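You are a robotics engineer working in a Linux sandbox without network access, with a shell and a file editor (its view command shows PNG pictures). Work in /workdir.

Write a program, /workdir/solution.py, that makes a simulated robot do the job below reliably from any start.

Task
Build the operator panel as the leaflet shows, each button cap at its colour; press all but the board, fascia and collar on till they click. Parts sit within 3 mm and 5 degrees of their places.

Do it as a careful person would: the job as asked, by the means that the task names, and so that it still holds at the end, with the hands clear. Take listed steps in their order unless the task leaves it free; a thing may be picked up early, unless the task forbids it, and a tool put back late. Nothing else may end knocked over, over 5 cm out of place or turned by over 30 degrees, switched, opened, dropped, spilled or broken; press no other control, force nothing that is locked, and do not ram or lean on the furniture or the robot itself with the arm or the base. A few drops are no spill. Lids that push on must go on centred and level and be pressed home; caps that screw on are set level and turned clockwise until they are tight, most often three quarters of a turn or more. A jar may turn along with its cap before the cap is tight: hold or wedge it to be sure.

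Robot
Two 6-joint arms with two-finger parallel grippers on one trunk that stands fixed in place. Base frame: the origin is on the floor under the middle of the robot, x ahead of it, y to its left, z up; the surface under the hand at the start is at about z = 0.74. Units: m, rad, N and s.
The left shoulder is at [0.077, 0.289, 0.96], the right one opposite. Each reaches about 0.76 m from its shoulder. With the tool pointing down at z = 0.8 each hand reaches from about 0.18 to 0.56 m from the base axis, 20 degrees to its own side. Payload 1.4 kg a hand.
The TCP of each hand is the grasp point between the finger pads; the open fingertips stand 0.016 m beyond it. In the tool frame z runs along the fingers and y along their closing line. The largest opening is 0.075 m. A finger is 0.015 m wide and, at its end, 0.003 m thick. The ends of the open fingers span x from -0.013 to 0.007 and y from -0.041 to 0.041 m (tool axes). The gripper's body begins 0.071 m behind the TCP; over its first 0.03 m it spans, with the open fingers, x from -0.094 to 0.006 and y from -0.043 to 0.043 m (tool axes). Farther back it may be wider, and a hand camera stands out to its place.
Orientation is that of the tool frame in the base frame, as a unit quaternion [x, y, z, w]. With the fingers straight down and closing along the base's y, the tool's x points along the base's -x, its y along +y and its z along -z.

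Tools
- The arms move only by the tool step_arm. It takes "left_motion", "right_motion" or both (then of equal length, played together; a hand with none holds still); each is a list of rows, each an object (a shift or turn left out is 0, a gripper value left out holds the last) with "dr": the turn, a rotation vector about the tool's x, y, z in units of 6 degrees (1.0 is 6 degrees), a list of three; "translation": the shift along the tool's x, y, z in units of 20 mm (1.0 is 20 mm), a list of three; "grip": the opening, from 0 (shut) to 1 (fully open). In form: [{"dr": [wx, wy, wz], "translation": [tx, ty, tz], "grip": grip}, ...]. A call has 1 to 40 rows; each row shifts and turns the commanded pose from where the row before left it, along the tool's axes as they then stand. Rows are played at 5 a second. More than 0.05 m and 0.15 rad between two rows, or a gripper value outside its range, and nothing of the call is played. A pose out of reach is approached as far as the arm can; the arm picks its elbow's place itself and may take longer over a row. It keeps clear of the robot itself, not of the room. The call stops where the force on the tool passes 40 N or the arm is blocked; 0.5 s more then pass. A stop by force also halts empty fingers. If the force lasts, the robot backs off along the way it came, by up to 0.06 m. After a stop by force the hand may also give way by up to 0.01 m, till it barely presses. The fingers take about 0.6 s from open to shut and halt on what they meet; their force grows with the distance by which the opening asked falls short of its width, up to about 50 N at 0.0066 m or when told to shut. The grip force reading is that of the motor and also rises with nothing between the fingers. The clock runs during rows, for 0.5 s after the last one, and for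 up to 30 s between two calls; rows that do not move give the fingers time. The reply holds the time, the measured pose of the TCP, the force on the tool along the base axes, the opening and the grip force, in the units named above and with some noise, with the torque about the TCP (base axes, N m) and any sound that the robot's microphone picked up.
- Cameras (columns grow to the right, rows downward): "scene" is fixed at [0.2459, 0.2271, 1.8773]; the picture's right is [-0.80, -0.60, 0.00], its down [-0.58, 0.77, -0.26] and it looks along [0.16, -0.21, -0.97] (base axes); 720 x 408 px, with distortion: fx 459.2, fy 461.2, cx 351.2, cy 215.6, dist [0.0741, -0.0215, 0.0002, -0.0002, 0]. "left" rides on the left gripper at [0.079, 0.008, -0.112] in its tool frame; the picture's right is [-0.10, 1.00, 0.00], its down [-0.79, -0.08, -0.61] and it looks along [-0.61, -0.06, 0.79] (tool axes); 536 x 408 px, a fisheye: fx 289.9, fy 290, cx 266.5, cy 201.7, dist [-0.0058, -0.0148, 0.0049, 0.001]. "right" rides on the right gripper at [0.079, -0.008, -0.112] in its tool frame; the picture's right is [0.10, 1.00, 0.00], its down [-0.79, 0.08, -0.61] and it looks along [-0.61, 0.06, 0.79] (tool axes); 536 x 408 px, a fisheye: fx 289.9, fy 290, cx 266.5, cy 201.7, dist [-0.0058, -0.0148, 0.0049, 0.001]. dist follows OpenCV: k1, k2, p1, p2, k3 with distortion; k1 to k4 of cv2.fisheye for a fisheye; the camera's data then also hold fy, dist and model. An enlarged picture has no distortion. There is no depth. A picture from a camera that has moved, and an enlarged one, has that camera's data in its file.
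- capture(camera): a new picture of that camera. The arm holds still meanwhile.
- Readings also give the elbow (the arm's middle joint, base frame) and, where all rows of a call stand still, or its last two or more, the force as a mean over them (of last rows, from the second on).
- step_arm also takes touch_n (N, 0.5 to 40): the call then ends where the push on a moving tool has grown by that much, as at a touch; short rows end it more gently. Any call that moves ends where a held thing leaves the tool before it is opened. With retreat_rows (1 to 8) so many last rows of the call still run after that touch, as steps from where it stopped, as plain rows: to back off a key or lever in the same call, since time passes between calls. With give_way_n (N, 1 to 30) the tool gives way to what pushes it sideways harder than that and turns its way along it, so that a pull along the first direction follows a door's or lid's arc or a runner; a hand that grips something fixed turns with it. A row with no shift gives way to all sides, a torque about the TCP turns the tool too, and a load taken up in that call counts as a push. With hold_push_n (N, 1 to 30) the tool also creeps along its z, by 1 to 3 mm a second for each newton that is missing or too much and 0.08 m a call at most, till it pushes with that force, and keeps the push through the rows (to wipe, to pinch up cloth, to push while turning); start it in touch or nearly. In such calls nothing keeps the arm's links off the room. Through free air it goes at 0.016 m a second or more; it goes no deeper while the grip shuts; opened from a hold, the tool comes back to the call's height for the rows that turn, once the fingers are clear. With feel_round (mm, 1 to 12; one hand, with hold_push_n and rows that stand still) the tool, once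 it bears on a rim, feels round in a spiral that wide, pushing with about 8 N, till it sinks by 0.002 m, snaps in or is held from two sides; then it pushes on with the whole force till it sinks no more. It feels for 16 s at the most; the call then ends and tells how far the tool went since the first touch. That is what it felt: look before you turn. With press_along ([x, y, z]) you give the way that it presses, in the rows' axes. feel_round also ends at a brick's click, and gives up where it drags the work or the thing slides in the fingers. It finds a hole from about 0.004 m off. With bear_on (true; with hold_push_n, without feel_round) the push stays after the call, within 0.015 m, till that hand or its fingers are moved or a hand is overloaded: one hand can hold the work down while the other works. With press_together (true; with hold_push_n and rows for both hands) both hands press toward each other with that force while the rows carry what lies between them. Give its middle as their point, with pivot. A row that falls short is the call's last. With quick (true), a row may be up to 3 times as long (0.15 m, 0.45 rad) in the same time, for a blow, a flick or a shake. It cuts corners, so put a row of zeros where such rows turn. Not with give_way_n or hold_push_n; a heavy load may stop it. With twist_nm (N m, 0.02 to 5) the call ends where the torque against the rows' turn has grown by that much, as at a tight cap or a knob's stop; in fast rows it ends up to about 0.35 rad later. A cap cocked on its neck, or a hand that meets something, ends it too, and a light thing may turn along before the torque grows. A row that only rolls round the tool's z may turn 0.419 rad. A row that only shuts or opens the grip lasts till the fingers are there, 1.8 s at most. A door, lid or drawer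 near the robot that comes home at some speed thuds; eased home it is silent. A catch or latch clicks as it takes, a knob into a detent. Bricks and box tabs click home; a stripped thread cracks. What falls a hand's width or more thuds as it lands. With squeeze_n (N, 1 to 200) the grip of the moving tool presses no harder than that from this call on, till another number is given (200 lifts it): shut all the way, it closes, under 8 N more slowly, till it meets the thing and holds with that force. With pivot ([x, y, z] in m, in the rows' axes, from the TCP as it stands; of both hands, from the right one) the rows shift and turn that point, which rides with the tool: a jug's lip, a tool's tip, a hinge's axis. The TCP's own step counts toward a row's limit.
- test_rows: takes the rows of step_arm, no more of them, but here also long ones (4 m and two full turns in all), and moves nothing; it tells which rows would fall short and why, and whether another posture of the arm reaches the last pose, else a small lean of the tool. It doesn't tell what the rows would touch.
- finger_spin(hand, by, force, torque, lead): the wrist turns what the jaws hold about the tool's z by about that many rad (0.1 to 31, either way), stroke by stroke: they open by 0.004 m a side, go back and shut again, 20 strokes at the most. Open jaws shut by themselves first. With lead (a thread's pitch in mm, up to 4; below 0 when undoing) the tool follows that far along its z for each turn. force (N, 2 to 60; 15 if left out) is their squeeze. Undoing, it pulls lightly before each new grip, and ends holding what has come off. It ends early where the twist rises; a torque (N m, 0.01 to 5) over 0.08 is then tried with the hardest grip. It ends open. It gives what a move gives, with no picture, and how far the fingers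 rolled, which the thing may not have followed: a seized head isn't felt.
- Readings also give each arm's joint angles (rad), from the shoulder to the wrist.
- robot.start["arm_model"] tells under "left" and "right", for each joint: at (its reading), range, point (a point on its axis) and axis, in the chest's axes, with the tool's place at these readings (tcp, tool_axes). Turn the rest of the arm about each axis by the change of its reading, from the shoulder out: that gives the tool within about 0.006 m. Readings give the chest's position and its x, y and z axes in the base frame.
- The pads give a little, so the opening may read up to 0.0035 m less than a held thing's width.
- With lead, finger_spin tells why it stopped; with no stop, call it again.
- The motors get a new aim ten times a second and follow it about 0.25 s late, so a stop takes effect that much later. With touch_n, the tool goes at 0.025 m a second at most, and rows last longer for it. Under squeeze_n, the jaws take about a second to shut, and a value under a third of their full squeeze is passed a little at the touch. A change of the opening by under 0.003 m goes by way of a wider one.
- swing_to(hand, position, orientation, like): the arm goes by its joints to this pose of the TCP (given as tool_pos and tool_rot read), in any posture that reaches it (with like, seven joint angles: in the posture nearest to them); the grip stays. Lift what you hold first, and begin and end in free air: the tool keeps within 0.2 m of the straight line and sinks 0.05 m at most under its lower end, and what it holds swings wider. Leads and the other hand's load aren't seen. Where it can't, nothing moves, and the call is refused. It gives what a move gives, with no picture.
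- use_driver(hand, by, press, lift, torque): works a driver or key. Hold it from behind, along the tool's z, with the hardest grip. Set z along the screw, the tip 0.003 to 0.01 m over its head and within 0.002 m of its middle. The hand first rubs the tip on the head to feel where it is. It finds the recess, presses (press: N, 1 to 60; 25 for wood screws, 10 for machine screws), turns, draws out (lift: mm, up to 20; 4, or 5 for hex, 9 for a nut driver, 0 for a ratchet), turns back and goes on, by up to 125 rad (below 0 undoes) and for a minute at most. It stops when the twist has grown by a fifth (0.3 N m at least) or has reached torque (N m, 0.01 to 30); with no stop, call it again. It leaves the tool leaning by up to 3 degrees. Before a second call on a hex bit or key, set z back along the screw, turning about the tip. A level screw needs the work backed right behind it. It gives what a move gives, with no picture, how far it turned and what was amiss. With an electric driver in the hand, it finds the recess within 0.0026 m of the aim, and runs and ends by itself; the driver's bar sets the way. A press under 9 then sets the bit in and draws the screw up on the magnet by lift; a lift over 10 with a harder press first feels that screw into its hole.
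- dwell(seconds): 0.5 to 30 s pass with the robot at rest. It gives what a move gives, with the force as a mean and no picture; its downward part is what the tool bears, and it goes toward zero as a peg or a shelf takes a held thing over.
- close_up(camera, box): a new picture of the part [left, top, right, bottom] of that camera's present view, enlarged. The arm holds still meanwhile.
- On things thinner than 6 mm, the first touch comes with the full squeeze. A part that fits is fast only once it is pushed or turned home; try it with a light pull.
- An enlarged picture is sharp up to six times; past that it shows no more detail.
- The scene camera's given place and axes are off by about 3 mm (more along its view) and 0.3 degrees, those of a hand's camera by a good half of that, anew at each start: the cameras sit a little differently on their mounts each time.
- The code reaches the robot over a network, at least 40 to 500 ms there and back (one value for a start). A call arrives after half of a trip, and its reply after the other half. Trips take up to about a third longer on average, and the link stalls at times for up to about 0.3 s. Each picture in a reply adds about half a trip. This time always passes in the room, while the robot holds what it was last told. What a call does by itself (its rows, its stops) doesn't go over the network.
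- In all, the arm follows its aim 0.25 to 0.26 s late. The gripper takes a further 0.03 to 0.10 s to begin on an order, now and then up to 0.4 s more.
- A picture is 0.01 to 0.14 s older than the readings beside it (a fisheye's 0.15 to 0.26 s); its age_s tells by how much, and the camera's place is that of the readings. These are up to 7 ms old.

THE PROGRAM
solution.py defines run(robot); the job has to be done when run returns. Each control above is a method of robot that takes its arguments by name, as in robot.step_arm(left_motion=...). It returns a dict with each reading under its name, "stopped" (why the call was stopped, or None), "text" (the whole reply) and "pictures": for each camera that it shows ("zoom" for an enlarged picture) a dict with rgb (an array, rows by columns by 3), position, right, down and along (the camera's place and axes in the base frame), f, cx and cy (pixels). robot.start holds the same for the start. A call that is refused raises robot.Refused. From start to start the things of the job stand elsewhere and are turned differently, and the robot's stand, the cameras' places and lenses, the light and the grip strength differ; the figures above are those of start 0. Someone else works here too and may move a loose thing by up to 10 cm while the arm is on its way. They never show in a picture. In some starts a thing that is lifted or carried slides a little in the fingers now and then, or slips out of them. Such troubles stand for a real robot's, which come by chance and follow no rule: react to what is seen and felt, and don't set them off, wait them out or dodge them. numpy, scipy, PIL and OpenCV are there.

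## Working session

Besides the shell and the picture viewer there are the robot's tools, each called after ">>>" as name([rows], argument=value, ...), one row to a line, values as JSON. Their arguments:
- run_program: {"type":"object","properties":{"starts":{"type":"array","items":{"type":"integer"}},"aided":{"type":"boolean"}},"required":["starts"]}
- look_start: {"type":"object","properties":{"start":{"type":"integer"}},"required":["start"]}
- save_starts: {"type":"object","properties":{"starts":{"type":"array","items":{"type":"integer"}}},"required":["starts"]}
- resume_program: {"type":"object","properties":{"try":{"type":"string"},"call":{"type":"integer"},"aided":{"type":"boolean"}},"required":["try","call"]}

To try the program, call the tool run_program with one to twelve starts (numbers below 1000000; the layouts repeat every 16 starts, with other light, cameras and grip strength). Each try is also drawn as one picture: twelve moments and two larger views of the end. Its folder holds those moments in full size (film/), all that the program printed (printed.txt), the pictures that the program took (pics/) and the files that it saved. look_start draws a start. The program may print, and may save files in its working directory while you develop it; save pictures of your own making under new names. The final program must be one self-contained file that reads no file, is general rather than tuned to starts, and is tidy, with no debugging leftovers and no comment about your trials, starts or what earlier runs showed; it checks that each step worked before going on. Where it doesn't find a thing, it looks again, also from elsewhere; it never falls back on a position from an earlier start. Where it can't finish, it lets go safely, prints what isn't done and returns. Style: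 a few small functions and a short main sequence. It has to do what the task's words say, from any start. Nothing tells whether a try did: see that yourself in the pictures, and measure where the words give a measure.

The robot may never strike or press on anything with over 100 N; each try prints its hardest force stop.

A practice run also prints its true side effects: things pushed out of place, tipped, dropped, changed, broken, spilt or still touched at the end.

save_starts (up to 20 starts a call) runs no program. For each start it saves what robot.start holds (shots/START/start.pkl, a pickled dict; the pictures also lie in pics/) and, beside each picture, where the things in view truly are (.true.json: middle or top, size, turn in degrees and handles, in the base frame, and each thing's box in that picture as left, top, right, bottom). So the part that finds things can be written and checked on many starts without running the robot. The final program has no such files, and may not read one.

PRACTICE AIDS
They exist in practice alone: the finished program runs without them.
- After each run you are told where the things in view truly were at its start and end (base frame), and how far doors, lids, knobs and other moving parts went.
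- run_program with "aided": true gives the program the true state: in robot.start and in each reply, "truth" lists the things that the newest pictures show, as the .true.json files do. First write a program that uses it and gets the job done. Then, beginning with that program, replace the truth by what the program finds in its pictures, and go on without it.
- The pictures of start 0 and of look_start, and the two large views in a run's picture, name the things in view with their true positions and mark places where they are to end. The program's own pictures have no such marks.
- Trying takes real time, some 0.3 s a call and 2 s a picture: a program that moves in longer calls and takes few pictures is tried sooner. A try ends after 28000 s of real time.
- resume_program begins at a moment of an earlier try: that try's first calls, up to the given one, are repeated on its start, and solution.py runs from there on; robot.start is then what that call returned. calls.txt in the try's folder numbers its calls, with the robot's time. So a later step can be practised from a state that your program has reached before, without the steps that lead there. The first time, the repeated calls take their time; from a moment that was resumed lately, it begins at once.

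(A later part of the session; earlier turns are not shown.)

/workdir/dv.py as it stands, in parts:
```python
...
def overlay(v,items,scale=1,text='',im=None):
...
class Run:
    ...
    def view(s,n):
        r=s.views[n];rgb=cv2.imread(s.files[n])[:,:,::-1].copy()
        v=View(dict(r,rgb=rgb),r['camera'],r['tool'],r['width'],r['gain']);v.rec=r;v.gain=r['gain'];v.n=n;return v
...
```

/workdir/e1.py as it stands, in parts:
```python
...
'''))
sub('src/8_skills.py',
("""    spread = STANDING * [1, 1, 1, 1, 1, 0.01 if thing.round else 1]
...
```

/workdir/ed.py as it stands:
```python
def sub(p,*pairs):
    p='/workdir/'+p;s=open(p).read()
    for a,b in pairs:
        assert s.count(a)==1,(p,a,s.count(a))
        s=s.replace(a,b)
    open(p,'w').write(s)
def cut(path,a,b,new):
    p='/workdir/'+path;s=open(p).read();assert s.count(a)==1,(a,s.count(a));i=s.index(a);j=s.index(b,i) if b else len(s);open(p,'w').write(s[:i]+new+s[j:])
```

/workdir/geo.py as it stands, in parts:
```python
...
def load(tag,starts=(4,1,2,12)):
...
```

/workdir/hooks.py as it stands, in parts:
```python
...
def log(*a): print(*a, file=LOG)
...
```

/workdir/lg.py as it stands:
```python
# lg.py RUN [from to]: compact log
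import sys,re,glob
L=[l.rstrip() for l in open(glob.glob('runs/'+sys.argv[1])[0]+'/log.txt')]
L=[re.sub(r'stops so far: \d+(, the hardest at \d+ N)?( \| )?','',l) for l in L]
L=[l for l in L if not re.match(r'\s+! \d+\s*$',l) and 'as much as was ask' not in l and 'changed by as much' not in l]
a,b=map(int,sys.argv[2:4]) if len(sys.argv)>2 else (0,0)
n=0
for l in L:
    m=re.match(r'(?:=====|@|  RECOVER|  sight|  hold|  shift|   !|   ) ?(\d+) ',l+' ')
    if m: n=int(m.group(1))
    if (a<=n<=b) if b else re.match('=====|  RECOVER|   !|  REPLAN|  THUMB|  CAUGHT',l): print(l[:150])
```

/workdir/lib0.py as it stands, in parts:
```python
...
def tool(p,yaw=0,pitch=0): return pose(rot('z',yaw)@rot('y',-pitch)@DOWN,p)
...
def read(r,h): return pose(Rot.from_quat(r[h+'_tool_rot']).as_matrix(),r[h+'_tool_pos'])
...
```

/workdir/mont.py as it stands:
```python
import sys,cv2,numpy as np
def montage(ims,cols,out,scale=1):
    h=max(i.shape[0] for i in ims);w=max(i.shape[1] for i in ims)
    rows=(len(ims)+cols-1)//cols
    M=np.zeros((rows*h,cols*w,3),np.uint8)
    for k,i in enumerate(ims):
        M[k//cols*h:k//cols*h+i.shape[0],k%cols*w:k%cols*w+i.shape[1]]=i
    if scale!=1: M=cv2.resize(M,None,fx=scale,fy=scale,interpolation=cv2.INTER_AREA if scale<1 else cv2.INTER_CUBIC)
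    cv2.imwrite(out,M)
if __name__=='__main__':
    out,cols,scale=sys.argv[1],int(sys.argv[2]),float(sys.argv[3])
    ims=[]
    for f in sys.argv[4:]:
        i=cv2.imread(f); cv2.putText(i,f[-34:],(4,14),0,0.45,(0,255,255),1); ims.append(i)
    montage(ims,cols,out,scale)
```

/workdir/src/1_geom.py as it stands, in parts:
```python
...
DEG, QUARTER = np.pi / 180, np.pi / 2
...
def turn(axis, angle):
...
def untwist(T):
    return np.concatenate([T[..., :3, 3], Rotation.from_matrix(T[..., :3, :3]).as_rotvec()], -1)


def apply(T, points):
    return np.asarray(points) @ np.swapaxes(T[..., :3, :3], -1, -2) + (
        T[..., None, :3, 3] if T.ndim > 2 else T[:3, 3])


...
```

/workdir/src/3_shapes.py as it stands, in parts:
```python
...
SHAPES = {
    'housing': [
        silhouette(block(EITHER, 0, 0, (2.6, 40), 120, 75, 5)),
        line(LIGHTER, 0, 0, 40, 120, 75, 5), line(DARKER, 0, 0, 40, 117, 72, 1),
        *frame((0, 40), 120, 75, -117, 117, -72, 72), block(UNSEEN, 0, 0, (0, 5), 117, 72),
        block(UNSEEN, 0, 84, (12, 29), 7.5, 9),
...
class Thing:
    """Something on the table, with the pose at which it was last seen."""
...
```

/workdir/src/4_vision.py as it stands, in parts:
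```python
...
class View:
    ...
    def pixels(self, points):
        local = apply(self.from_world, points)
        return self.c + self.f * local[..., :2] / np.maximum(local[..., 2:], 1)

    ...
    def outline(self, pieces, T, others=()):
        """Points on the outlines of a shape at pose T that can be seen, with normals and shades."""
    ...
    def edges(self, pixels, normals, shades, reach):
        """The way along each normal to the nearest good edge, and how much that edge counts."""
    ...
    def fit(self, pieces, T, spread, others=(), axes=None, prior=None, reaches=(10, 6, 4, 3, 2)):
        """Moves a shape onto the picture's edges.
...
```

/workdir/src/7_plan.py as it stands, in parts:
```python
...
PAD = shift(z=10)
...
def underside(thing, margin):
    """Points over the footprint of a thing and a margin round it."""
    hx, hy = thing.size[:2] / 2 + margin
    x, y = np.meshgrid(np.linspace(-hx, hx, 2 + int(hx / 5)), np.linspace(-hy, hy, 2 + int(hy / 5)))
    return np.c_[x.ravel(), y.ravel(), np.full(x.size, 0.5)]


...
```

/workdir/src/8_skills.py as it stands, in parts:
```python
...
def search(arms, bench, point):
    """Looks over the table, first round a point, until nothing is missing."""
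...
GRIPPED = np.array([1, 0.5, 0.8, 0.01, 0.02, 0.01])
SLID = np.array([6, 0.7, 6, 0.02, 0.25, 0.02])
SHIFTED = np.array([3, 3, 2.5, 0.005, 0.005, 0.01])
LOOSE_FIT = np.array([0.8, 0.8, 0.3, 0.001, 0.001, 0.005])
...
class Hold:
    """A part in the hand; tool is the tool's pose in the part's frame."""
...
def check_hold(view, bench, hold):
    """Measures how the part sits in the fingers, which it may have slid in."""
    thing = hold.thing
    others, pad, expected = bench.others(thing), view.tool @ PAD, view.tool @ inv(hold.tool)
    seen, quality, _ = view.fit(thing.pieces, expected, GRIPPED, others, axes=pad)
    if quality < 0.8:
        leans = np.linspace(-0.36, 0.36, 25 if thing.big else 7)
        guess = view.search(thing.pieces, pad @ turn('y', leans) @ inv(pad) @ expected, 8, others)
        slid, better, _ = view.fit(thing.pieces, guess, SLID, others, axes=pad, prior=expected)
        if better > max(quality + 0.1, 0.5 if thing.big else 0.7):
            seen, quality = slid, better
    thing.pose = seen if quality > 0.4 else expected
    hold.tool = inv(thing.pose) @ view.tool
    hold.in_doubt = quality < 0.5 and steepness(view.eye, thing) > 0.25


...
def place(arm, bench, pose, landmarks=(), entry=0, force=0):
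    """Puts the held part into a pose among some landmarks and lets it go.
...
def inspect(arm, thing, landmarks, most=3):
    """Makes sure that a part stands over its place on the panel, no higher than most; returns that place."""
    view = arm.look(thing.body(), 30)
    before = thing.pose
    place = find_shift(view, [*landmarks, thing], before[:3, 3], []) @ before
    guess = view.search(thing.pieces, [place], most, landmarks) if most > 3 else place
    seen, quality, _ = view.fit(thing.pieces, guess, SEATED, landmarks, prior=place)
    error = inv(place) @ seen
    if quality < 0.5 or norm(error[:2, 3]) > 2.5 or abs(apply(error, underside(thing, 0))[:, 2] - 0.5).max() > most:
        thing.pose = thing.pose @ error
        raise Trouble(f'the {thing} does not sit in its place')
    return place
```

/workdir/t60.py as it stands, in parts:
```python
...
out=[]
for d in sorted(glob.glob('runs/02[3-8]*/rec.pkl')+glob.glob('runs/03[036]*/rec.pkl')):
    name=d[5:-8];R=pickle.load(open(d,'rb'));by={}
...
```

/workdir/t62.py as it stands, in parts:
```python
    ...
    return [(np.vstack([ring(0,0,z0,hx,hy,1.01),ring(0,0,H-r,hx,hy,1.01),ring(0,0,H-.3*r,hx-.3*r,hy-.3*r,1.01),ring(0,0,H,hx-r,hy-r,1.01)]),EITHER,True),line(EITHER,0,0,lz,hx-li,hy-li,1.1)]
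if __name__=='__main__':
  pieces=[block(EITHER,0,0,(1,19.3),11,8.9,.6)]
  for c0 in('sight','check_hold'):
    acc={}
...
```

```bash
cd /workdir && cat > t63.py <<'E'
# re-run in-hand fits with a tight prior along the line of sight
from dv import *
from multiprocessing import Pool
LOS=turn('y',-34*DEG)
G2=np.array([1,.5,.3,.01,.02,.01]);S2=np.array([5,.7,.8,.02,.2,.02])
def support(v,pieces,T,oth):
    P,N,S=v.outline(pieces,T,oth)
    if len(P)<10: return 0
    way,w=v.edges(v.pixels(apply(T,P)),N,S,2)
    return np.mean(w*(abs(way)<1.3))
def one(d):
    name=d[5:-8];R=Run(name);by={};out=[]
    for f in R.fits:
        if f['caller']=='check_hold': by.setdefault(f['n'],[]).append(f)
    for n,fs in by.items():
        f=fs[0]
        if n not in R.files: continue
        v=R.view(n);oth=[Thing(*o) for o in f['others']];pad=f['k']['axes'];ex=f['T0'];th=Thing(f['kind'],ex)
        T1,q1,_=v.fit(th.pieces,ex,G2,oth,axes=pad@LOS);s1=support(v,th.pieces,T1,oth);T2=q2=s2=None
        if q1<.85:
            leans=np.linspace(-0.36,0.36,25 if th.big else 7)
            g=v.search(th.pieces,pad@turn('y',leans)@inv(pad)@ex,8,oth)
            T2,q2,_=v.fit(th.pieces,g,S2,oth,axes=pad@LOS,prior=ex);s2=support(v,th.pieces,T2,oth)
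        out.append(dict(name=name,n=n,kind=f['kind'],ex=ex,pad=pad,old=[(x['T'],x['q']) for x in fs],T1=T1,q1=q1,s1=s1,T2=T2,q2=q2,s2=s2,oth=f['others']))
    return out
if __name__=='__main__':
    with Pool(2) as p: O=sum(p.map(one,sorted(glob.glob('runs/02[3-8]*/rec.pkl')+glob.glob('runs/03[036]*/rec.pkl')),1),[])
    pickle.dump(O,open('v/holds.pkl','wb'))
E
time python t63.py; cat > t64.py <<'E'
from dv import *
O=pickle.load(open('v/holds.pkl','rb'));LOS=turn('y',-34*DEG)
def e(o,T): a=o['pad']@LOS;x=untwist(inv(a)@T@inv(o['ex'])@a);return 'p%4.1f l%4.1f %3.0f°'%(x[0],x[2],x[4]/DEG)
for k in SHAPES:
    X=[o for o in O if o['kind']==k]
    if X: print(k,len(X),'old q',np.percentile([o['old'][0][1] for o in X],[2,10,50]),'new q',np.percentile([o['q1'] for o in X],[2,10,50]),'s',np.percentile([o['s1'] for o in X],[2,10,50]))
for o in O:
    oldslid=len(o['old'])>1 and o['old'][1][1]>max(o['old'][0][1]+.1,.7)
    if oldslid or o['T2'] is not None and (o['q2']>o['q1']+.1 or o['s2']>o['s1']*1.15):
        print(o['name'],o['n'],o['kind'],'old',e(o,o['old'][-1][0]) if oldslid else ' '*16,'| %.2f/%.2f'%(o['q1'],o['s1']),e(o,o['T1']),'->',*(['%.2f/%.2f'%(o['q2'],o['s2']),e(o,o['T2'])] if o['T2'] is not None else []))
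E
python t64.py
```

```text
board 42 old q [0.6  0.77 0.88] new q [0.58 0.76 0.88] s [0.42 0.55 0.68]
fascia 55 old q [0.28 0.37 0.78] new q [0.26 0.35 0.76] s [0.17 0.29 0.63]
screen 49 old q [0.56 0.78 0.86] new q [0.57 0.75 0.84] s [0.44 0.58 0.68]
relay 99 old q [0.68 0.79 0.91] new q [0.6  0.74 0.9 ] s [0.47 0.56 0.71]
rivet 121 old q [0.67 0.83 0.94] new q [0.67 0.83 0.93] s [0.5  0.58 0.69]
window 25 old q [0.77 0.83 0.91] new q [0.71 0.82 0.91] s [0.6  0.65 0.77]
cap 168 old q [0.83 0.94 0.99] new q [0.65 0.7  0.96] s [0.49 0.54 0.71]
knob 73 old q [0.71 0.91 0.97] new q [0.65 0.75 0.93] s [0.49 0.57 0.68]
collar 28 old q [0.7  0.73 0.79] new q [0.74 0.77 0.84] s [0.58 0.62 0.66]
mushroom 22 old q [0.8  0.83 0.92] new q [0.79 0.81 0.92] s [0.61 0.66 0.7 ]
023_start1 160 board old p-3.1 l-3.3   6° | 0.58/0.43 p-0.5 l-0.0   0° -> 0.76/0.58 p-2.3 l-0.2   6°
023_start1 435 cap old                  | 0.65/0.56 p 0.4 l 0.0   1° -> 1.00/0.80 p 0.3 l 1.4  -0°
023_start1 456 cap old                  | 0.78/0.52 p-0.2 l 0.1  -1° -> 0.92/0.59 p-0.1 l 0.6  -1°
023_start1 572 knob old                  | 0.71/0.55 p 0.2 l 0.1   1° -> 0.97/0.72 p 0.1 l 1.2   0°
023_start3 175 screen old p-1.2 l-1.0   1° | 0.77/0.64 p-0.1 l-0.1  -2° -> 0.99/0.81 p-1.2 l-0.7   1°
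023_start3 234 relay old p-2.8 l-2.3   3° | 0.79/0.59 p-1.6 l-0.0  -0° -> 1.00/0.76 p-2.2 l-1.2   3°
023_start3 470 cap old                  | 0.69/0.56 p 1.4 l 0.0   1° -> 1.00/0.78 p 1.3 l 1.3   0°
023_start3 519 cap old                  | 0.72/0.55 p 0.6 l 0.0   1° -> 1.00/0.76 p 0.6 l 1.4  -0°
023_start3 728 cap old                  | 0.71/0.47 p 0.0 l 0.0   0° -> 1.00/0.68 p-0.1 l 1.1  -0°
023_start3 732 cap old                  | 0.68/0.55 p 0.5 l 0.0   1° -> 1.00/0.81 p 0.4 l 1.5  -0°
023_start3 866 cap old                  | 0.83/0.63 p 0.4 l 0.1   0° -> 1.00/0.76 p 0.4 l 1.0   0°
023_start5 253 relay old                  | 0.71/0.56 p-0.6 l-0.1  -3° -> 0.83/0.64 p-0.5 l-0.6  -4°
023_start5 360 fascia old                  | 0.24/0.16 p-0.4 l 0.0   1° -> 0.46/0.44 p 2.9 l-0.1   7°
023_start5 364 fascia old                  | 0.26/0.17 p 0.0 l-0.0   0° -> 0.76/0.57 p 0.1 l 0.1   4°
023_start5 600 cap old                  | 0.72/0.55 p 0.8 l 0.0   0° -> 1.00/0.74 p 0.8 l 1.1  -0°
023_start5 715 cap old                  | 0.68/0.57 p 0.5 l 0.0   1° -> 1.00/0.78 p 0.5 l 1.4  -0°
023_start9 254 relay old                  | 0.72/0.77 p 0.5 l 0.1  -0° -> 0.97/0.79 p 0.5 l 1.4   3°
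023_start9 564 cap old                  | 0.71/0.54 p 1.2 l 0.1   1° -> 1.00/0.76 p 1.1 l 1.4  -0°
023_start9 583 cap old                  | 0.81/0.66 p 0.4 l 0.1   1° -> 1.00/0.84 p 0.3 l 1.3  -0°
023_start9 631 cap old                  | 0.70/0.53 p 0.5 l 0.0   0° -> 0.97/0.71 p 0.5 l 1.1   0°
025_start13 213 screen old p-0.5 l 3.3  -1° | 0.72/0.58 p-0.5 l-0.0  -0° -> 0.84/0.64 p-0.5 l 0.1  -0°
025_start13 299 cap old                  | 0.69/0.50 p 0.2 l 0.0   1° -> 1.00/0.77 p 0.1 l 1.5  -0°
025_start13 326 knob old                  | 0.60/0.45 p 0.1 l 0.0  -0° -> 0.91/0.73 p 0.4 l 0.8  -6°
025_start13 421 fascia old                  | 0.40/0.27 p 0.0 l 0.0   1° -> 0.41/0.32 p-1.1 l-0.0   9°
026_start32 152 relay old                  | 0.82/0.60 p 0.9 l-0.0   0° -> 0.98/0.67 p 0.8 l-0.6   1°
026_start32 529 cap old                  | 0.65/0.49 p 0.6 l 0.0   1° -> 1.00/0.73 p 0.6 l 1.5  -0°
026_start32 556 cap old                  | 0.62/0.49 p 0.3 l 0.0  -1° -> 0.95/0.73 p 0.4 l 1.3  -0°
026_start32 567 cap old                  | 0.69/0.53 p 0.2 l 0.0  -1° -> 0.81/0.59 p 0.3 l 0.9  -0°
026_start32 606 cap old                  | 0.70/0.56 p 0.5 l 0.0   1° -> 0.94/0.70 p 0.5 l 0.6  -9°
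026_start32 697 cap old                  | 0.80/0.52 p 0.5 l 0.0   0° -> 1.00/0.66 p 0.4 l 1.0  -0°
026_start32 723 cap old                  | 0.82/0.64 p 0.5 l 0.1   0° -> 0.94/0.73 p 0.5 l 0.9   0°
026_start32 760 knob old                  | 0.65/0.49 p 0.4 l 0.0   1° -> 0.77/0.50 p 0.4 l 0.3   1°
026_start34 147 rivet old p 0.6 l-1.9  -3° | 0.57/0.45 p 0.7 l-0.0  -0° -> 0.76/0.55 p 0.7 l-0.1  -4°
026_start34 155 rivet old p-0.3 l-3.1  -2° | 0.67/0.48 p-0.1 l 0.0  -0° -> 0.79/0.56 p-0.2 l-0.0  -2°
026_start34 165 rivet old p 1.4 l 6.5   6° | 0.59/0.40 p 0.0 l 0.0   0° -> 0.61/0.40 p 0.1 l 0.1   1°
026_start34 253 relay old                  | 0.61/0.52 p-0.1 l-0.1   2° -> 1.00/0.76 p 0.2 l 0.8   4°
026_start36 188 screen old                  | 0.69/0.58 p 0.3 l-0.1  -2° -> 0.96/0.80 p-0.8 l-0.3   0°
026_start36 215 relay old                  | 0.71/0.50 p-0.1 l 0.1   2° -> 0.90/0.70 p-0.4 l 0.9   5°
026_start36 242 relay old p 0.3 l 2.9   2° | 0.68/0.56 p 0.8 l 0.1   2° -> 0.80/0.60 p 0.8 l 0.5   3°
026_start45 271 relay old p-0.4 l-3.3  -2° | 0.74/0.59 p-0.0 l-0.0  -2° -> 0.98/0.68 p 0.0 l-0.9  -2°
026_start45 282 relay old p 0.5 l 3.6   2° | 0.60/0.44 p 1.0 l 0.0   2° -> 0.73/0.49 p 1.0 l 0.3   3°
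026_start45 313 cap old                  | 0.80/0.54 p 0.7 l 0.0   0° -> 1.00/0.78 p 0.7 l 1.4  -0°
026_start45 634 cap old                  | 0.71/0.59 p 1.2 l 0.1   1° -> 1.00/0.78 p 1.2 l 1.2   0°
026_start45 724 cap old                  | 0.67/0.49 p 0.3 l 0.0  -1° -> 0.86/0.71 p 0.6 l 0.7   0°
026_start45 923 knob old                  | 0.76/0.55 p 0.6 l 0.0   0° -> 0.89/0.64 p 0.5 l 0.8   0°
026_start45 936 knob old                  | 0.79/0.58 p 0.5 l 0.0   0° -> 0.89/0.67 p 0.5 l 0.9   0°
028_start39 211 board old p 0.7 l-0.9   0° | 0.64/0.41 p 0.3 l-0.0   0° -> 0.78/0.52 p 1.2 l-0.4   0°
028_start39 308 screen old                  | 0.78/0.67 p 1.4 l-0.1  -0° -> 0.91/0.72 p 1.4 l-1.1   0°
028_start39 774 cap old p-0.2 l-0.2  -8° | 0.67/0.57 p-0.4 l 0.0   1° -> 0.96/0.75 p-0.2 l-0.1  -8°
028_start39 922 knob old p-0.9 l 1.1   0° | 0.66/0.63 p-0.8 l 0.1  -0° -> 0.97/0.64 p-0.9 l 0.6   0°
028_start40 196 screen old                  | 0.81/0.68 p 0.1 l-0.1   0° -> 0.94/0.76 p-0.0 l-0.9   1°
028_start40 207 screen old                  | 0.84/0.70 p-0.0 l-0.1   0° -> 0.96/0.78 p-0.1 l-0.6   1°
030_start106 222 relay old                  | 0.84/0.54 p 0.2 l-0.0   2° -> 1.00/0.76 p 0.2 l 0.8   5°
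030_start106 261 relay old p 0.2 l 3.5  -1° | 0.74/0.52 p 0.3 l-0.0   0° -> 0.74/0.52 p 0.3 l-0.0   0°
030_start106 329 fascia old p 2.0 l 0.3  -7° | 0.29/0.22 p-0.7 l 0.0   1° -> 0.83/0.67 p 1.9 l 0.1  -7°
030_start106 504 cap old                  | 0.67/0.54 p-0.6 l 0.0   1° -> 0.91/0.72 p-0.4 l-0.0  -8°
030_start106 555 cap old                  | 0.72/0.54 p-0.1 l 0.0   0° -> 0.98/0.72 p-0.2 l 1.3  -0°
030_start106 684 knob old                  | 0.71/0.50 p-1.2 l 0.1  -1° -> 0.88/0.66 p-1.5 l-0.3  -0°
030_start107 273 relay old                  | 0.74/0.62 p-0.1 l 0.0   0° -> 0.94/0.79 p-0.5 l 0.8   4°
030_start108 401 rivet old p 0.8 l 0.4  -0° | 0.71/0.56 p 0.7 l 0.0  -0° -> 0.78/0.65 p 0.7 l 0.1  -0°
030_start108 455 cap old                  | 0.71/0.59 p-0.7 l 0.0   0° -> 0.94/0.74 p-0.4 l-0.3  -8°
030_start108 684 knob old p-1.3 l 0.6   0° | 0.75/0.74 p-1.2 l 0.1  -0° -> 0.98/0.74 p-1.3 l 0.4   0°
030_start110 508 cap old                  | 0.65/0.50 p-0.5 l 0.0   0° -> 0.96/0.69 p-0.6 l 1.2  -0°
033_start105 190 screen old p-1.9 l-1.9  -9° | 0.57/0.45 p 0.1 l 0.0  -0° -> 0.93/0.76 p-1.7 l-0.5  -9°
033_start105 244 screen old                  | 0.82/0.67 p 0.0 l-0.0  -0° -> 0.97/0.82 p 0.4 l 0.6   8°
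033_start105 258 screen old                  | 0.81/0.67 p 0.0 l-0.0  -0° -> 0.97/0.81 p 0.4 l 0.6   8°
033_start105 284 screen old                  | 0.82/0.67 p-0.0 l 0.0  -0° -> 0.97/0.82 p 0.4 l 0.6   8°
033_start105 297 screen old                  | 0.85/0.68 p-0.0 l-0.0  -0° -> 0.97/0.82 p 0.4 l 0.5   8°
033_start105 309 screen old                  | 0.81/0.68 p 0.0 l 0.0   0° -> 0.98/0.84 p 0.5 l 0.7   8°
033_start105 320 screen old p 0.5 l 1.1   8° | 0.47/0.33 p 1.0 l 0.1   2° -> 0.97/0.70 p 0.4 l 0.3   8°
033_start105 659 rivet old                  | 0.83/0.56 p-0.6 l 0.0   0° -> 0.96/0.68 p-0.6 l 0.2   0°
033_start105 759 cap old                  | 0.70/0.55 p 0.3 l 0.0   0° -> 0.96/0.74 p 0.2 l 1.2  -1°
033_start105 884 cap old                  | 0.71/0.55 p-0.0 l 0.0   0° -> 0.92/0.62 p-0.0 l 0.5  -0°
033_start109 516 window old                  | 0.80/0.67 p 1.7 l-0.1  -0° -> 0.90/0.80 p 1.5 l-1.4   0°
033_start109 741 cap old                  | 0.71/0.49 p-0.2 l 0.0   0° -> 1.00/0.71 p-0.3 l 1.2  -1°
033_start111 189 screen old                  | 0.66/0.56 p-0.3 l-0.1  -2° -> 0.93/0.77 p-1.2 l-0.1   0°
033_start111 214 relay old p-1.2 l 1.7   3° | 0.92/0.75 p-1.1 l 0.2  -0° ->
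033_start111 553 cap old                  | 0.69/0.50 p-0.7 l 0.0   0° -> 1.00/0.71 p-0.8 l 1.3  -0°
033_start99 547 cap old                  | 0.85/0.63 p-0.4 l 0.0   0° -> 1.00/0.72 p-0.4 l 1.0  -0°
033_start99 652 knob old p-0.5 l-0.5  -5° | 0.64/0.57 p-0.8 l 0.0  -0° -> 0.76/0.57 p-0.5 l-0.2  -6°
036_start100 403 window old p-1.5 l 0.7  -0° | 0.72/0.61 p-0.1 l-0.2  -2° -> 0.98/0.84 p-1.5 l 0.6  -0°
036_start100 510 cap old                  | 0.70/0.58 p-0.5 l 0.0   1° -> 0.94/0.73 p-0.2 l-0.0  -8°
036_start100 589 knob old p-1.2 l 0.5   0° | 0.78/0.73 p-1.1 l 0.0  -0° -> 1.00/0.74 p-1.2 l 0.3   0°
036_start100 626 knob old                  | 0.84/0.66 p-0.0 l-0.0   0° -> 1.00/0.75 p 0.0 l-0.4   0°
036_start100 687 mushroom old                  | 0.81/0.66 p 0.6 l-0.1  -0° -> 0.94/0.74 p 0.5 l-0.2   0°
036_start101 172 board old p-0.2 l 0.9  -5° | 0.58/0.42 p-1.9 l 0.0  -1° -> 0.81/0.60 p-0.3 l 0.4  -5°
036_start101 232 relay old p-0.3 l-2.8  14° | 0.68/0.51 p-0.4 l-0.1  -2° -> 0.83/0.67 p-0.0 l-1.0  11°
036_start101 243 relay old                  | 0.78/0.60 p-0.0 l 0.1   0° -> 0.96/0.73 p 0.4 l 1.0 -10°
036_start101 267 relay old                  | 0.83/0.57 p-0.0 l 0.1   0° -> 0.97/0.70 p 1.0 l 0.1 -18°
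036_start101 307 relay old p 2.0 l-5.5 -15° | 0.50/0.34 p 0.2 l-0.0   0° -> 0.63/0.45 p 2.2 l-0.0 -17°
036_start102 497 rivet old p 0.9 l 0.1   0° | 0.75/0.57 p 0.9 l-0.0   0° -> 0.98/0.72 p 0.9 l 0.0   0°
036_start102 809 knob old                  | 0.83/0.65 p 1.8 l-0.0  -0° -> 0.93/0.70 p 1.8 l-0.6  -0°
036_start103 307 relay old                  | 0.78/0.62 p 0.8 l-0.1   1° -> 0.95/0.77 p 0.6 l-0.9   0°
036_start103 448 knob old p-1.4 l 0.9  -0° | 0.75/0.64 p-1.4 l 0.1  -0° -> 1.00/0.67 p-1.4 l 0.5  -0°
036_start103 718 cap old                  | 0.68/0.58 p-0.1 l 0.0   1° -> 0.96/0.78 p-0.1 l 1.3  -0°
036_start103 876 knob old p-0.9 l-0.3  -0° | 0.94/0.71 p-0.9 l-0.0  -0° ->
036_start104 711 mushroom old p 0.1 l-0.2   1° | 0.78/0.60 p 0.1 l 0.0   0° -> 0.84/0.63 p 0.1 l 0.1   1°
036_start96 278 relay old                  | 0.57/0.47 p-0.7 l-0.1  -2° -> 0.73/0.54 p-0.6 l-0.7  -2°
036_start96 313 relay old p-0.6 l-3.7  -2° | 0.67/0.49 p-0.8 l-0.1  -2° -> 0.72/0.57 p-0.7 l-0.5  -3°
036_start96 325 relay old p 0.9 l 5.1   3° | 0.74/0.59 p 0.0 l 0.0   0° -> 0.72/0.54 p 1.2 l 0.1   4°
036_start96 536 relay old                  | 0.79/0.75 p 0.4 l-0.0  -1° -> 1.00/0.84 p 0.5 l 0.7  -2°
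036_start96 566 relay old                  | 0.80/0.63 p 0.4 l-0.0   1° -> 0.92/0.72 p 0.3 l-0.7   2°
036_start96 729 relay old                  | 0.77/0.63 p-0.9 l-0.0   1° -> 0.90/0.72 p-1.0 l 0.5   1°
036_start96 764 relay old                  | 0.79/0.67 p 0.3 l-0.1  -1° -> 1.00/0.73 p 0.6 l-0.1   2°
036_start97 469 cap old                  | 0.70/0.59 p-1.2 l 0.0   1° -> 1.00/0.80 p-1.3 l 1.3  -0°
036_start97 573 cap old                  | 0.84/0.54 p-0.6 l 0.0  -1° -> 0.88/0.63 p-0.6 l 0.6  -1°
036_start98 323 relay old                  | 0.84/0.63 p 0.5 l 0.0   2° -> 0.98/0.79 p 0.4 l-0.4   3°
036_start98 703 cap old                  | 0.72/0.57 p 0.2 l 0.0  -0° -> 1.00/0.75 p 0.2 l 1.1  -1°
036_start98 731 cap old p-2.9 l 1.3  -1° | 0.20/0.13 p-1.2 l-0.0   0° -> 1.00/0.72 p-2.9 l 0.6  -0°
real	0m41.053s
user	1m13.715s
sys	0m1.216s
```

```bash
cd /workdir && cat > t65.py <<'E'
from dv import *
O=pickle.load(open('v/holds.pkl','rb'));ims=[]
for a in sys.argv[1:]:
    name,n=a.split(':');o=next(o for o in O if o['name']==name and o['n']==int(n));v=Run(name).view(o['n'])
    for T,t in((o['T1'],'grip %.2f'%o['q1']),(o['T2'],'slid %.2f'%(o['q2'] or 0))):
        if T is None: continue
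        im=overlay(v,[(SHAPES[o['kind']],T,[Thing(*x) for x in o['oth']])],scale=2.4);x,y=(np.clip(v.pixels(apply(o['ex'],[0,0,10])),82,454)*2.4).astype(int)
        im=im[y-196:y+196,x-196:x+196].copy();cv2.putText(im,a+' '+t,(4,16),0,.55,(0,255,255),1);ims.append(im)
montage(ims,4,'v/a.png',1)
E
python t65.py 023_start1:435 036_start101:232 036_start101:243 036_start101:267; grep -n "^PAD\|^PLAY" src/*
```

```text
src/7_plan.py:22:PAD = shift(z=10)
src/7_plan.py:23:PLAY = 7
```

View /workdir/v/a.png

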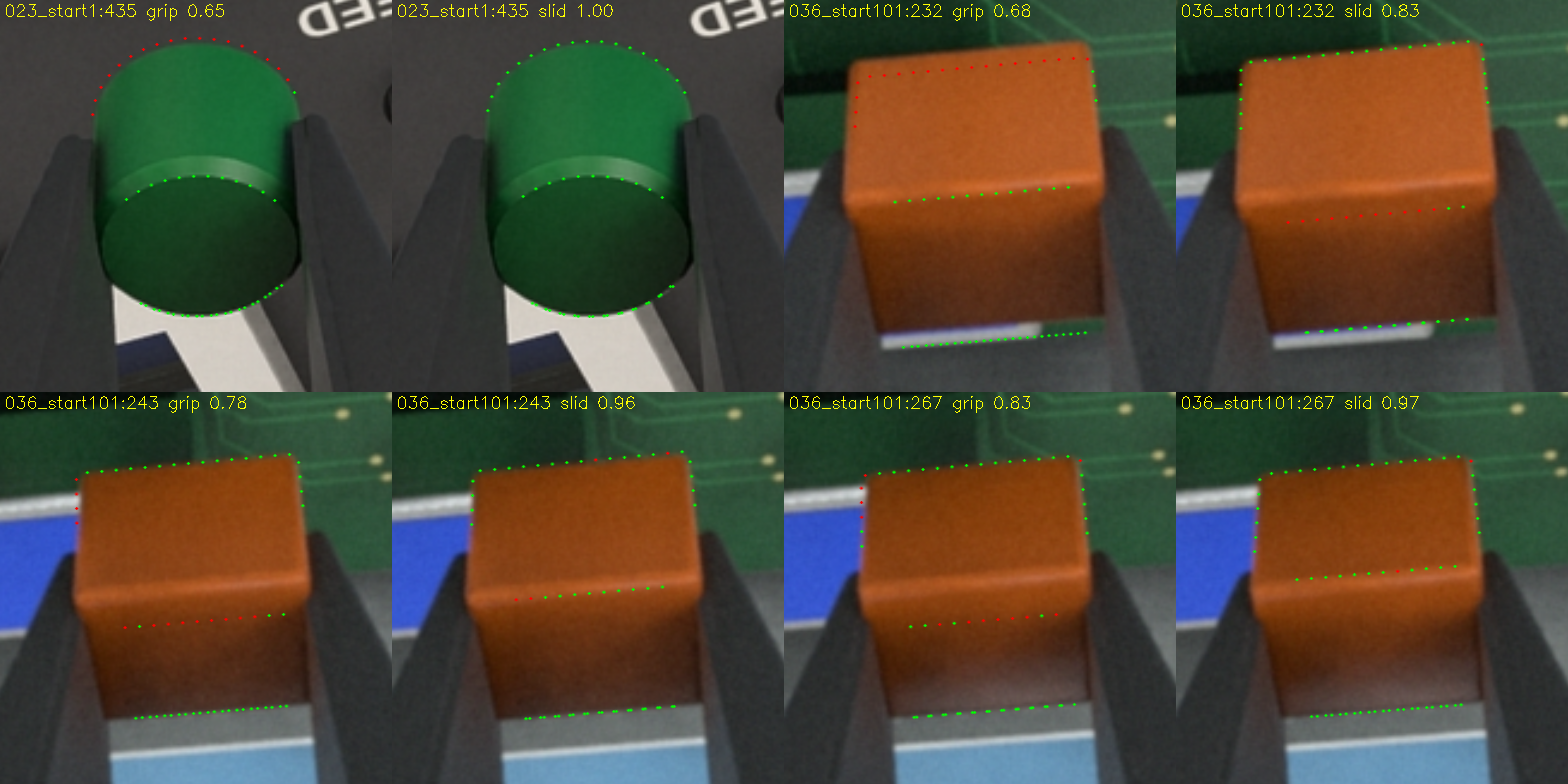

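```bash
cd /workdir && cat > t66.py <<'E'
import re,glob
from collections import defaultdict
D=defaultdict(list)
for d in sorted(glob.glob('runs/02[68]*/log.txt')+glob.glob('runs/03[036]*/log.txt')):
    for blk in re.split(r'(?======)',open(d).read()):
        m=re.match(r'===== (\d+) (.*?) ([lr]) p(\S+) w(\d+).*FINAL',blk)
        if not m: continue
        L=blk.split('\n');k=m.group(2).split()[-1]
        for i,l in enumerate(L):
            if 'CAUGHT' in l or 'THUMB' in l:
                j=max(j for j in range(i) if re.match(r'    \d+ (lower|press)',L[j]));p=L[j].split();z=L[j].split(':')[1].split()[2]
                D[k].append('%s%s%s'%('T' if 'THUMB' in l else '',z,'(%sN %s@%s)'%(p[3][:-2],d[5:-8].replace('_start',':'),p[0]) if p[1]=='press' and float(p[3])>4 else ''))
for k,v in D.items(): print(k,' '.join(v))
E
python t66.py; python lg.py 036_start96 249 330
```

```text
rivet 14.5 13.8 13.1 17.5 T-0.2(16N 030:107@396) 9.4(16N 030:108@344) T1.2(16N 030:110@314) 13.2 T-0.4(16N 033:99@402)
cap 7.0 7.7 8.7 8.4 7.4 8.0 8.0 8.4 8.2 8.5 8.5 8.3 8.0 T0.2(23N 028:39@782) 8.6 7.5 6.6 6.1 6.7 7.0 7.5 6.9 6.4 6.7 7.2 T-0.9(23N 036:104@580) 8.2 7.5
knob 8.3 7.1 7.8 8.3 7.4 7.6 9.3 7.8 7.1 8.4 8.3 8.6 7.8 8.0 7.6 7.7 7.5 7.2 7.4 6.9 7.6 6.1 7.0
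board 6.8 8.9 9.5 9.1 8.2
relay 7.3 8.0 8.9 6.6 6.4 7.4 6.9 10.3 12.2 10.1 T1.8(22N 036:101@277) 25.4 7.8 8.2 8.5 8.4 7.3 7.5
window T-0.4 T-0.5
collar 16.7 17.0 18.1 14.9 16.6 17.7 15.0 16.1 16.1
screen 4.5 3.9 4.2 4.3 8.3 7.8 7.3 7.4 7.0 7.6 7.2 7.7 7.3 9.2 5.2 7.0
mushroom 7.7
fascia 20.2
@249
===== 249 relay l p20 w18 [392. 180.] -> [500.  95.] FINAL
  sight 253 q0.98 st0.75 5.2 0.5 0.4 -0.1
    257 lower x4  : 0.5 0.9 0.7 Fz 0.2
  sight 259 q0.98 st0.68 -0.1 0.8 -0.3 0.1
    262 lower x3  : 1.0 -0.9 0.7 Fz 0.5
  picked w17.1 -1.6 -0.1 -0.3
  hold 267 q0.98 -0.2 0.0 -0.6 -0.0 1.2 0.1
  shift 267 q0.86 joint 0.80 -0.4 -1.6 1.0 refine 0.0 -0.0 0.0
    270 lower x2  : 0.0 -1.1 9.4 -0.3 -0.1 -0.2 Fz 0.0
    272 lower x2  : 0.5 -0.5 7.7 -0.1 -0.1 -0.1 Fz 7.8
    273 press x1 4.0 : 1.0 -1.5 7.8 -0.5 -0.3 0.4 Fz 4.6
  CAUGHT 273
  hold 278 q0.87 0.3 0.0 -1.3 -0.1 -1.5 0.2
  shift 278 q0.86 joint 0.80 0.4 0.7 1.0 refine 0.0 -0.1 0.0
    281 lower x2  : 1.3 1.0 11.4 -0.1 -0.4 -0.1 Fz -0.7
    284 lower x3  : 1.0 0.3 8.2 -0.1 -0.3 0.1 Fz 5.2
    285 press x1 4.0 : 1.8 -0.2 8.2 -0.2 -0.5 0.0 Fz 7.0
  CAUGHT 285
  hold 290 q1.00 0.1 0.0 0.7 0.0 1.6 -0.0
  shift 290 q0.79 joint 0.74 -1.0 -0.5 0.5 refine -0.1 -0.1 0.0
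    293 lower x2  : 0.9 -0.3 10.3 -0.2 -0.6 -0.1 Fz 0.1
    296 lower x3  : 1.4 0.0 8.4 -0.2 -0.4 -0.1 Fz 3.9
    297 press x1 4.0 : 1.0 -1.4 8.5 -0.5 -0.5 0.2 Fz 6.8
  CAUGHT 297
  hold 302 q1.00 -0.0 0.0 0.1 0.0 0.4 0.0
  shift 302 q0.77 joint 0.72 -0.2 -0.3 0.4 refine -0.1 -0.1 0.0
    305 lower x2  : -2.0 1.6 9.5 -0.2 0.2 -0.1 Fz -0.2
    307 lower x2  : -1.5 0.9 8.6 -0.0 0.1 0.1 Fz 5.6
    308 press x1 4.0 : -0.5 -0.1 8.4 -0.2 -0.1 0.5 Fz 6.5
  CAUGHT 308
  hold 313 q0.98 1.6 0.2 -3.4 -0.1 -2.4 0.0
  shift 313 q0.78 joint 0.74 0.5 0.7 0.4 refine -0.1 -0.1 0.1
    317 lower x3  : -0.6 2.9 10.4 0.4 0.2 0.2 Fz 1.3
    319 lower x2  : -0.6 2.8 8.8 0.3 0.1 0.1 Fz 6.8
    320 press x1 4.0 : -0.4 2.2 7.3 0.0 -0.1 0.3 Fz 5.8
  CAUGHT 320
  hold 325 q1.00 -2.1 -0.3 4.7 0.1 2.8 -0.1
  RECOVER 325 the board is not where it was
  hold 329 q1.00 -0.1 0.1 0.3 0.1 -0.2 -0.1
```

```bash
cd /workdir && for s in 97 98 102 103 104 100; do echo "-- $s"; python lg.py 036_start$s | grep -B1 -A1 "RECOVER\|REPLAN" | cut -c1-120; done
```

```text
-- 97
===== 382 window l p5 w48 [217. 346.] -> [428. 154.] FINAL
  RECOVER 392 the window is not where it was
===== 396 window l p-10 w48 [215. 346.] -> [428. 154.] FINAL
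-- 98
===== 136 relay l p50 w18 [708. 178.] -> [464. 180.] aside
  REPLAN
===== 140 rivet l p50 w14 [704.  15.] -> [422.  97.] aside
--
===== 209 screen l p45 w32 [410. 400.] -> [596.  50.] FINAL
  RECOVER 219 the screen is not where it was
===== 223 screen l p45 w32 [505. 381.] -> [596.  50.] FINAL
--
===== 303 relay l p25 w22 [464. 132.] -> [557. -10.] FINAL
  REPLAN
===== 306 relay l p25 w22 [470. 131.] -> [557. -10.] FINAL
--
===== 479 fascia l p20 w70 [608. 396.] -> [575.  35.] FINAL
  REPLAN
===== 482 fascia l p20 w70 [613. 393.] -> [575.  35.] FINAL
-- 102
===== 571 yellow cap r p15 w18 [ 474. -432.] -> [541. -66.] FINAL
  RECOVER 589 the board is not where it was
===== 607 yellow cap r p15 w18 [ 584. -180.] -> [535. -64.] FINAL
-- 103
===== 223 screen l p20 w32 [488. 276.] -> [533.  49.] FINAL
  REPLAN
===== 226 screen l p20 w32 [495. 276.] -> [533.  49.] FINAL
-- 104
-- 100
```

```bash
cd /workdir && cp -r src old/src_ctx9a && python - <<'E'
import ed
ed.sub('src/8_skills.py',
("SLID = np.array([6, 0.7, 6, 0.02, 0.25, 0.02])\n","SLID = np.array([6, 0.7, 1, 0.02, 0.25, 0.02])\nTOWARD_PADS = turn('y', -34 * DEG)\n"),
('''    """Measures how the part sits in the fingers, which it may have slid in."""
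''','''    """Measures how the part sits in the fingers, which it may have slid in.

    The picture tells little of its distance from the camera, and of a stubby part's lean.
    """
'''),
('''        leans = np.linspace(-0.36, 0.36, 25 if thing.big else 7)
        guess = view.search(thing.pieces, pad @ turn('y', leans) @ inv(pad) @ expected, 8, others)
        slid, better, _ = view.fit(thing.pieces, guess, SLID, others, axes=pad, prior=expected)
''','''        spread = SLID * [1, 1, 1, 1, 1 if thing.size.max() > 25 else 0.08, 1]
        leans = np.linspace(-1.45, 1.45, 25 if thing.big else 7) * spread[4]
        guess = view.search(thing.pieces, pad @ turn('y', leans) @ inv(pad) @ expected, 8, others)
        slid, better, _ = view.fit(thing.pieces, guess, spread, others, axes=pad @ TOWARD_PADS, prior=expected)
'''),
('''    """Makes sure that a part stands over its place on the panel, no higher than most; returns that place."""''',
 '''    """Makes sure that a part is no farther than most from its place on the panel; returns that place."""'''),
("norm(error[:2, 3]) > 2.5 or abs(apply(error, underside(thing, 0))[:, 2] - 0.5).max() > most:",
 "max(1.2 * norm(error[:2, 3]), *abs(apply(error, underside(thing, 0))[:, 2] - 0.5)) > most:"))
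E
cat > t67.py <<'E'
# replay check_hold with the present code on all recorded in-hand views
from dv import *
from multiprocessing import Pool
from types import SimpleNamespace as NS
def one(d):
    name=d[5:-8];R=Run(name);by={};out=[]
    for f in R.fits:
        if f['caller']=='check_hold': by.setdefault(f['n'],[]).append(f)
    for n,fs in by.items():
        f=fs[0]
        if n not in R.files: continue
        v=R.view(n);oth=[Thing(*o) for o in f['others']];ex=f['T0'];th=Thing(f['kind'],ex);h=Hold(th,inv(ex)@v.tool,0);Q=[]
        fit=v.fit;v.fit=lambda *a,**k:(Q.append(fit(*a,**k)),Q[-1])[1]
        check_hold(v,NS(others=lambda t:oth),h);a=v.tool@PAD@TOWARD_PADS
        e=lambda T:'p%4.1f l%4.1f %3.0f°'%tuple(untwist(inv(a)@T@inv(ex)@a)[[0,2,4]]*[1,1,57.3])
        old=len(fs)>1 and fs[1]['q']>max(f['q']+.1,.5 if th.big else .7);new=len(Q)>1 and th.pose is Q[1][0]
        if old or new: out.append('%s %d %s q%.2f old %s | new %s'%(name,n,f['kind'],f['q'],'%.2f '%fs[1]['q']+e(fs[1]['T']) if old else '-','%.2f '%Q[-1][1]+e(th.pose)+(' slid' if new else '')))
    return out
if __name__=='__main__':
    with Pool(2) as p: print('\n'.join(sum(p.map(one,sorted(glob.glob('runs/02[3-8]*/rec.pkl')+glob.glob('runs/03[036]*/rec.pkl')),1),[])))
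E
python t67.py
```

```text
023_start1 160 board q0.53 old 0.90 p-3.1 l-3.3   6° | new 0.79 p-2.3 l-0.4   6° slid
023_start3 175 screen q0.67 old 0.97 p-1.2 l-1.0   1° | new 0.83 p-0.2 l-1.6  -1°
023_start3 234 relay q0.77 old 1.00 p-2.8 l-2.3   3° | new 0.86 p-1.6 l-0.1  -1°
023_start5 253 relay q0.98 old - | new 0.97 p 0.3 l 0.2   1° slid
023_start5 364 fascia q0.28 old - | new 0.76 p 0.1 l 0.2   4° slid
023_start5 368 fascia q0.72 old - | new 0.85 p 0.1 l 0.1   3° slid
025_start13 213 screen q0.75 old 0.92 p-0.5 l 3.3  -1° | new 0.86 p-0.5 l 0.2  -0°
026_start32 596 cap q0.98 old - | new 0.98 p 0.6 l 2.1   0° slid
026_start32 606 cap q0.98 old - | new 1.00 p 0.4 l 1.5   0° slid
026_start34 147 rivet q0.63 old 0.74 p 0.6 l-1.9  -3° | new 0.76 p 0.6 l-0.2  -0°
026_start34 155 rivet q0.67 old 0.79 p-0.3 l-3.1  -2° | new 0.77 p-0.1 l-0.0  -0°
026_start34 165 rivet q0.59 old 0.82 p 1.4 l 6.5   6° | new 0.61 p 0.0 l 0.0   0°
026_start34 229 screen q0.78 old - | new 0.90 p 2.8 l-0.8   5° slid
026_start36 242 relay q0.73 old 0.94 p 0.3 l 2.9   2° | new 0.93 p 0.6 l 1.3   1°
026_start45 271 relay q0.73 old 1.00 p-0.4 l-3.3  -2° | new 1.00 p 0.0 l-1.3  -1°
026_start45 282 relay q0.60 old 0.98 p 0.5 l 3.6   2° | new 0.94 p 1.0 l 1.7   2° slid
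026_start45 724 cap q0.90 old - | new 0.90 p 0.6 l 1.0   0° slid
028_start39 211 board q0.62 old 0.76 p 0.7 l-0.9   0° | new 0.77 p 1.0 l-0.6   0° slid
028_start39 774 cap q0.75 old 0.96 p-0.2 l-0.2  -8° | new 0.98 p-0.5 l 1.6  -0°
028_start39 922 knob q0.74 old 1.00 p-0.9 l 1.1   0° | new 0.98 p-0.9 l 0.7   0° slid
030_start106 261 relay q0.75 old 0.88 p 0.2 l 3.5  -1° | new 0.75 p 0.3 l-0.0   0°
030_start106 329 fascia q0.28 old 0.84 p 2.0 l 0.3  -7° | new 0.83 p 2.0 l 0.2  -7° slid
030_start108 401 rivet q0.69 old 0.80 p 0.8 l 0.4  -0° | new 0.78 p 0.7 l 0.0  -0°
030_start108 684 knob q0.69 old 0.97 p-1.3 l 0.6   0° | new 0.98 p-1.3 l 0.4   0° slid
033_start105 190 screen q0.57 old 0.87 p-1.9 l-1.9  -9° | new 0.92 p-1.8 l-0.9 -10° slid
033_start105 320 screen q0.44 old 0.97 p 0.5 l 1.1   8° | new 0.97 p 0.4 l 0.5   8° slid
033_start111 214 relay q0.75 old 0.95 p-1.2 l 1.7   3° | new 0.94 p-1.2 l 1.3   3° slid
033_start99 652 knob q0.56 old 0.78 p-0.5 l-0.5  -5° | new 0.92 p-0.8 l 0.2   1° slid
036_start100 403 window q0.77 old 0.98 p-1.5 l 0.7  -0° | new 0.98 p-1.5 l 0.6  -0° slid
036_start100 589 knob q0.73 old 1.00 p-1.2 l 0.5   0° | new 1.00 p-1.2 l 0.4   0° slid
036_start101 172 board q0.61 old 0.81 p-0.2 l 0.9  -5° | new 0.82 p-0.3 l 0.5  -5° slid
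036_start101 232 relay q0.68 old 0.88 p-0.3 l-2.8  14° | new 0.91 p 0.6 l-0.7   2° slid
036_start101 307 relay q0.51 old 0.82 p 2.0 l-5.5 -15° | new 0.47 p 0.2 l-0.1   0°
036_start102 497 rivet q0.73 old 0.98 p 0.9 l 0.1   0° | new 0.98 p 0.9 l 0.0   0° slid
036_start103 448 knob q0.78 old 1.00 p-1.4 l 0.9  -0° | new 1.00 p-1.4 l 0.6  -0° slid
036_start103 876 knob q0.75 old 0.93 p-0.9 l-0.3  -0° | new 0.93 p-0.9 l-0.1  -0° slid
036_start104 711 mushroom q0.78 old 0.91 p 0.1 l-0.2   1° | new 0.84 p 0.1 l 0.0   0°
036_start96 313 relay q0.73 old 0.98 p-0.6 l-3.7  -2° | new 0.96 p-0.6 l-1.8  -2° slid
036_start96 325 relay q0.74 old 1.00 p 0.9 l 5.1   3° | new 0.74 p 1.1 l 0.6   3°
036_start98 731 cap q0.23 old 1.00 p-2.9 l 1.3  -1° | new 1.00 p-2.9 l 0.8  -0° slid
```

```bash
cd /workdir && python - <<'E'
import ed
ed.sub('src/8_skills.py',
("SLID = np.array([6, 0.7, 1, 0.02, 0.25, 0.02])\n",""),
("        spread = SLID * [1, 1, 1, 1, 1 if thing.size.max() > 25 else 0.08, 1]\n","        spread = np.array([6, 0.7, 6 if thing.big else 0.7, 0.02, 0.25 if thing.size.max() > 25 else 0.02, 0.02])\n"))
E
python t67.py | grep "board\|relay\|screen"; python lg.py 036_start102 545 612; python lg.py 036_start97 382 400
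```

```text
023_start1 160 board q0.53 old 0.90 p-3.1 l-3.3   6° | new 0.90 p-3.1 l-3.3   6° slid
023_start3 175 screen q0.67 old 0.97 p-1.2 l-1.0   1° | new 0.83 p-0.2 l-1.6  -1°
023_start3 234 relay q0.77 old 1.00 p-2.8 l-2.3   3° | new 0.83 p-1.6 l-0.1  -1°
023_start5 253 relay q0.98 old - | new 0.98 p 0.3 l 0.1   1° slid
025_start13 213 screen q0.75 old 0.92 p-0.5 l 3.3  -1° | new 0.86 p-0.5 l 0.2  -0°
026_start36 242 relay q0.73 old 0.94 p 0.3 l 2.9   2° | new 0.93 p 0.6 l 1.3   1°
026_start45 271 relay q0.73 old 1.00 p-0.4 l-3.3  -2° | new 1.00 p 0.0 l-1.3  -1°
026_start45 282 relay q0.60 old 0.98 p 0.5 l 3.6   2° | new 0.70 p 1.0 l 0.6   2°
028_start39 211 board q0.62 old 0.76 p 0.7 l-0.9   0° | new 0.76 p 0.7 l-0.9   0° slid
030_start106 261 relay q0.75 old 0.88 p 0.2 l 3.5  -1° | new 0.74 p 0.3 l-0.0   0°
033_start105 190 screen q0.57 old 0.87 p-1.9 l-1.9  -9° | new 0.93 p-1.7 l-0.3  -9° slid
033_start105 320 screen q0.44 old 0.97 p 0.5 l 1.1   8° | new 0.97 p 0.4 l 0.3   8° slid
033_start111 214 relay q0.75 old 0.95 p-1.2 l 1.7   3° | new 0.97 p-1.2 l 1.0   2° slid
036_start101 172 board q0.61 old 0.81 p-0.2 l 0.9  -5° | new 0.81 p-0.2 l 0.9  -5° slid
036_start101 232 relay q0.68 old 0.88 p-0.3 l-2.8  14° | new 0.91 p 0.6 l-0.5   3° slid
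036_start101 307 relay q0.51 old 0.82 p 2.0 l-5.5 -15° | new 0.51 p 0.2 l-0.1   0°
036_start96 313 relay q0.73 old 0.98 p-0.6 l-3.7  -2° | new 0.72 p-0.7 l-1.1  -2°
036_start96 325 relay q0.74 old 1.00 p 0.9 l 5.1   3° | new 0.74 p 1.1 l 0.6   3°
    546 lower x2  : -0.3 -0.0 0.1 Fz 0.0
  picked w46.6 -0.1 -0.4 -0.2
  hold 551 q0.86 1.2 -0.1 0.1 -0.1 0.0 -0.0
  shift 551 q0.84 joint 0.77 3.9 0.0 1.8 refine -0.1 0.0 0.1
    555 lower x3  : 0.5 1.1 8.4 -0.2 -0.1 0.1 Fz -1.2
    557 lower x2  : -0.1 0.2 2.8 0.0 -0.0 0.2 Fz 0.4
    558 press x1 8.0 : 0.7 -0.2 -1.1 0.3 -0.1 -0.2 Fz -2.8 SNAP
@560
  colours 571 green blue white orange yellow green
===== 571 yellow cap r p15 w18 [ 474. -432.] -> [541. -66.] FINAL
  sight 575 q0.97 st0.81 -1.4 2.1 0.2 0.0
    579 lower x4  : -0.0 -0.2 -0.4 Fz 0.9
  sight 581 q0.99 st0.75 0.3 -0.2 0.0 0.0
    584 lower x3  : -0.1 0.2 -1.5 Fz 0.7
  picked w16.8 0.9 2.0 0.3
  hold 589 q0.98 0.2 0.1 0.3 -0.0 0.3 0.0
  RECOVER 589 the board is not where it was
  hold 593 q1.00 -0.1 -0.0 0.1 -0.0 -0.1 -0.0
    597 lower x3  : -0.5 0.2 0.5 0.1 -0.0 0.0 Fz 0.2
    601 lower x4  : 1.1 0.9 -1.4 0.1 -0.2 0.0 Fz 5.9
===== 607 yellow cap r p15 w18 [ 584. -180.] -> [535. -64.] FINAL
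  sight 611 q0.95 st0.81 1.0 0.8 -0.3 -0.0
@382
===== 382 window l p5 w48 [217. 346.] -> [428. 154.] FINAL
  sight 385 q0.92 st0.88 -0.3 1.2 -1.1 0.2
    389 lower x4  : -1.2 0.4 -1.2 Fz 0.6
  RECOVER 392 the window is not where it was
===== 396 window l p-10 w48 [215. 346.] -> [428. 154.] FINAL
  sight 399 q0.93 st0.96 -0.1 -0.2 -0.8 0.0
```

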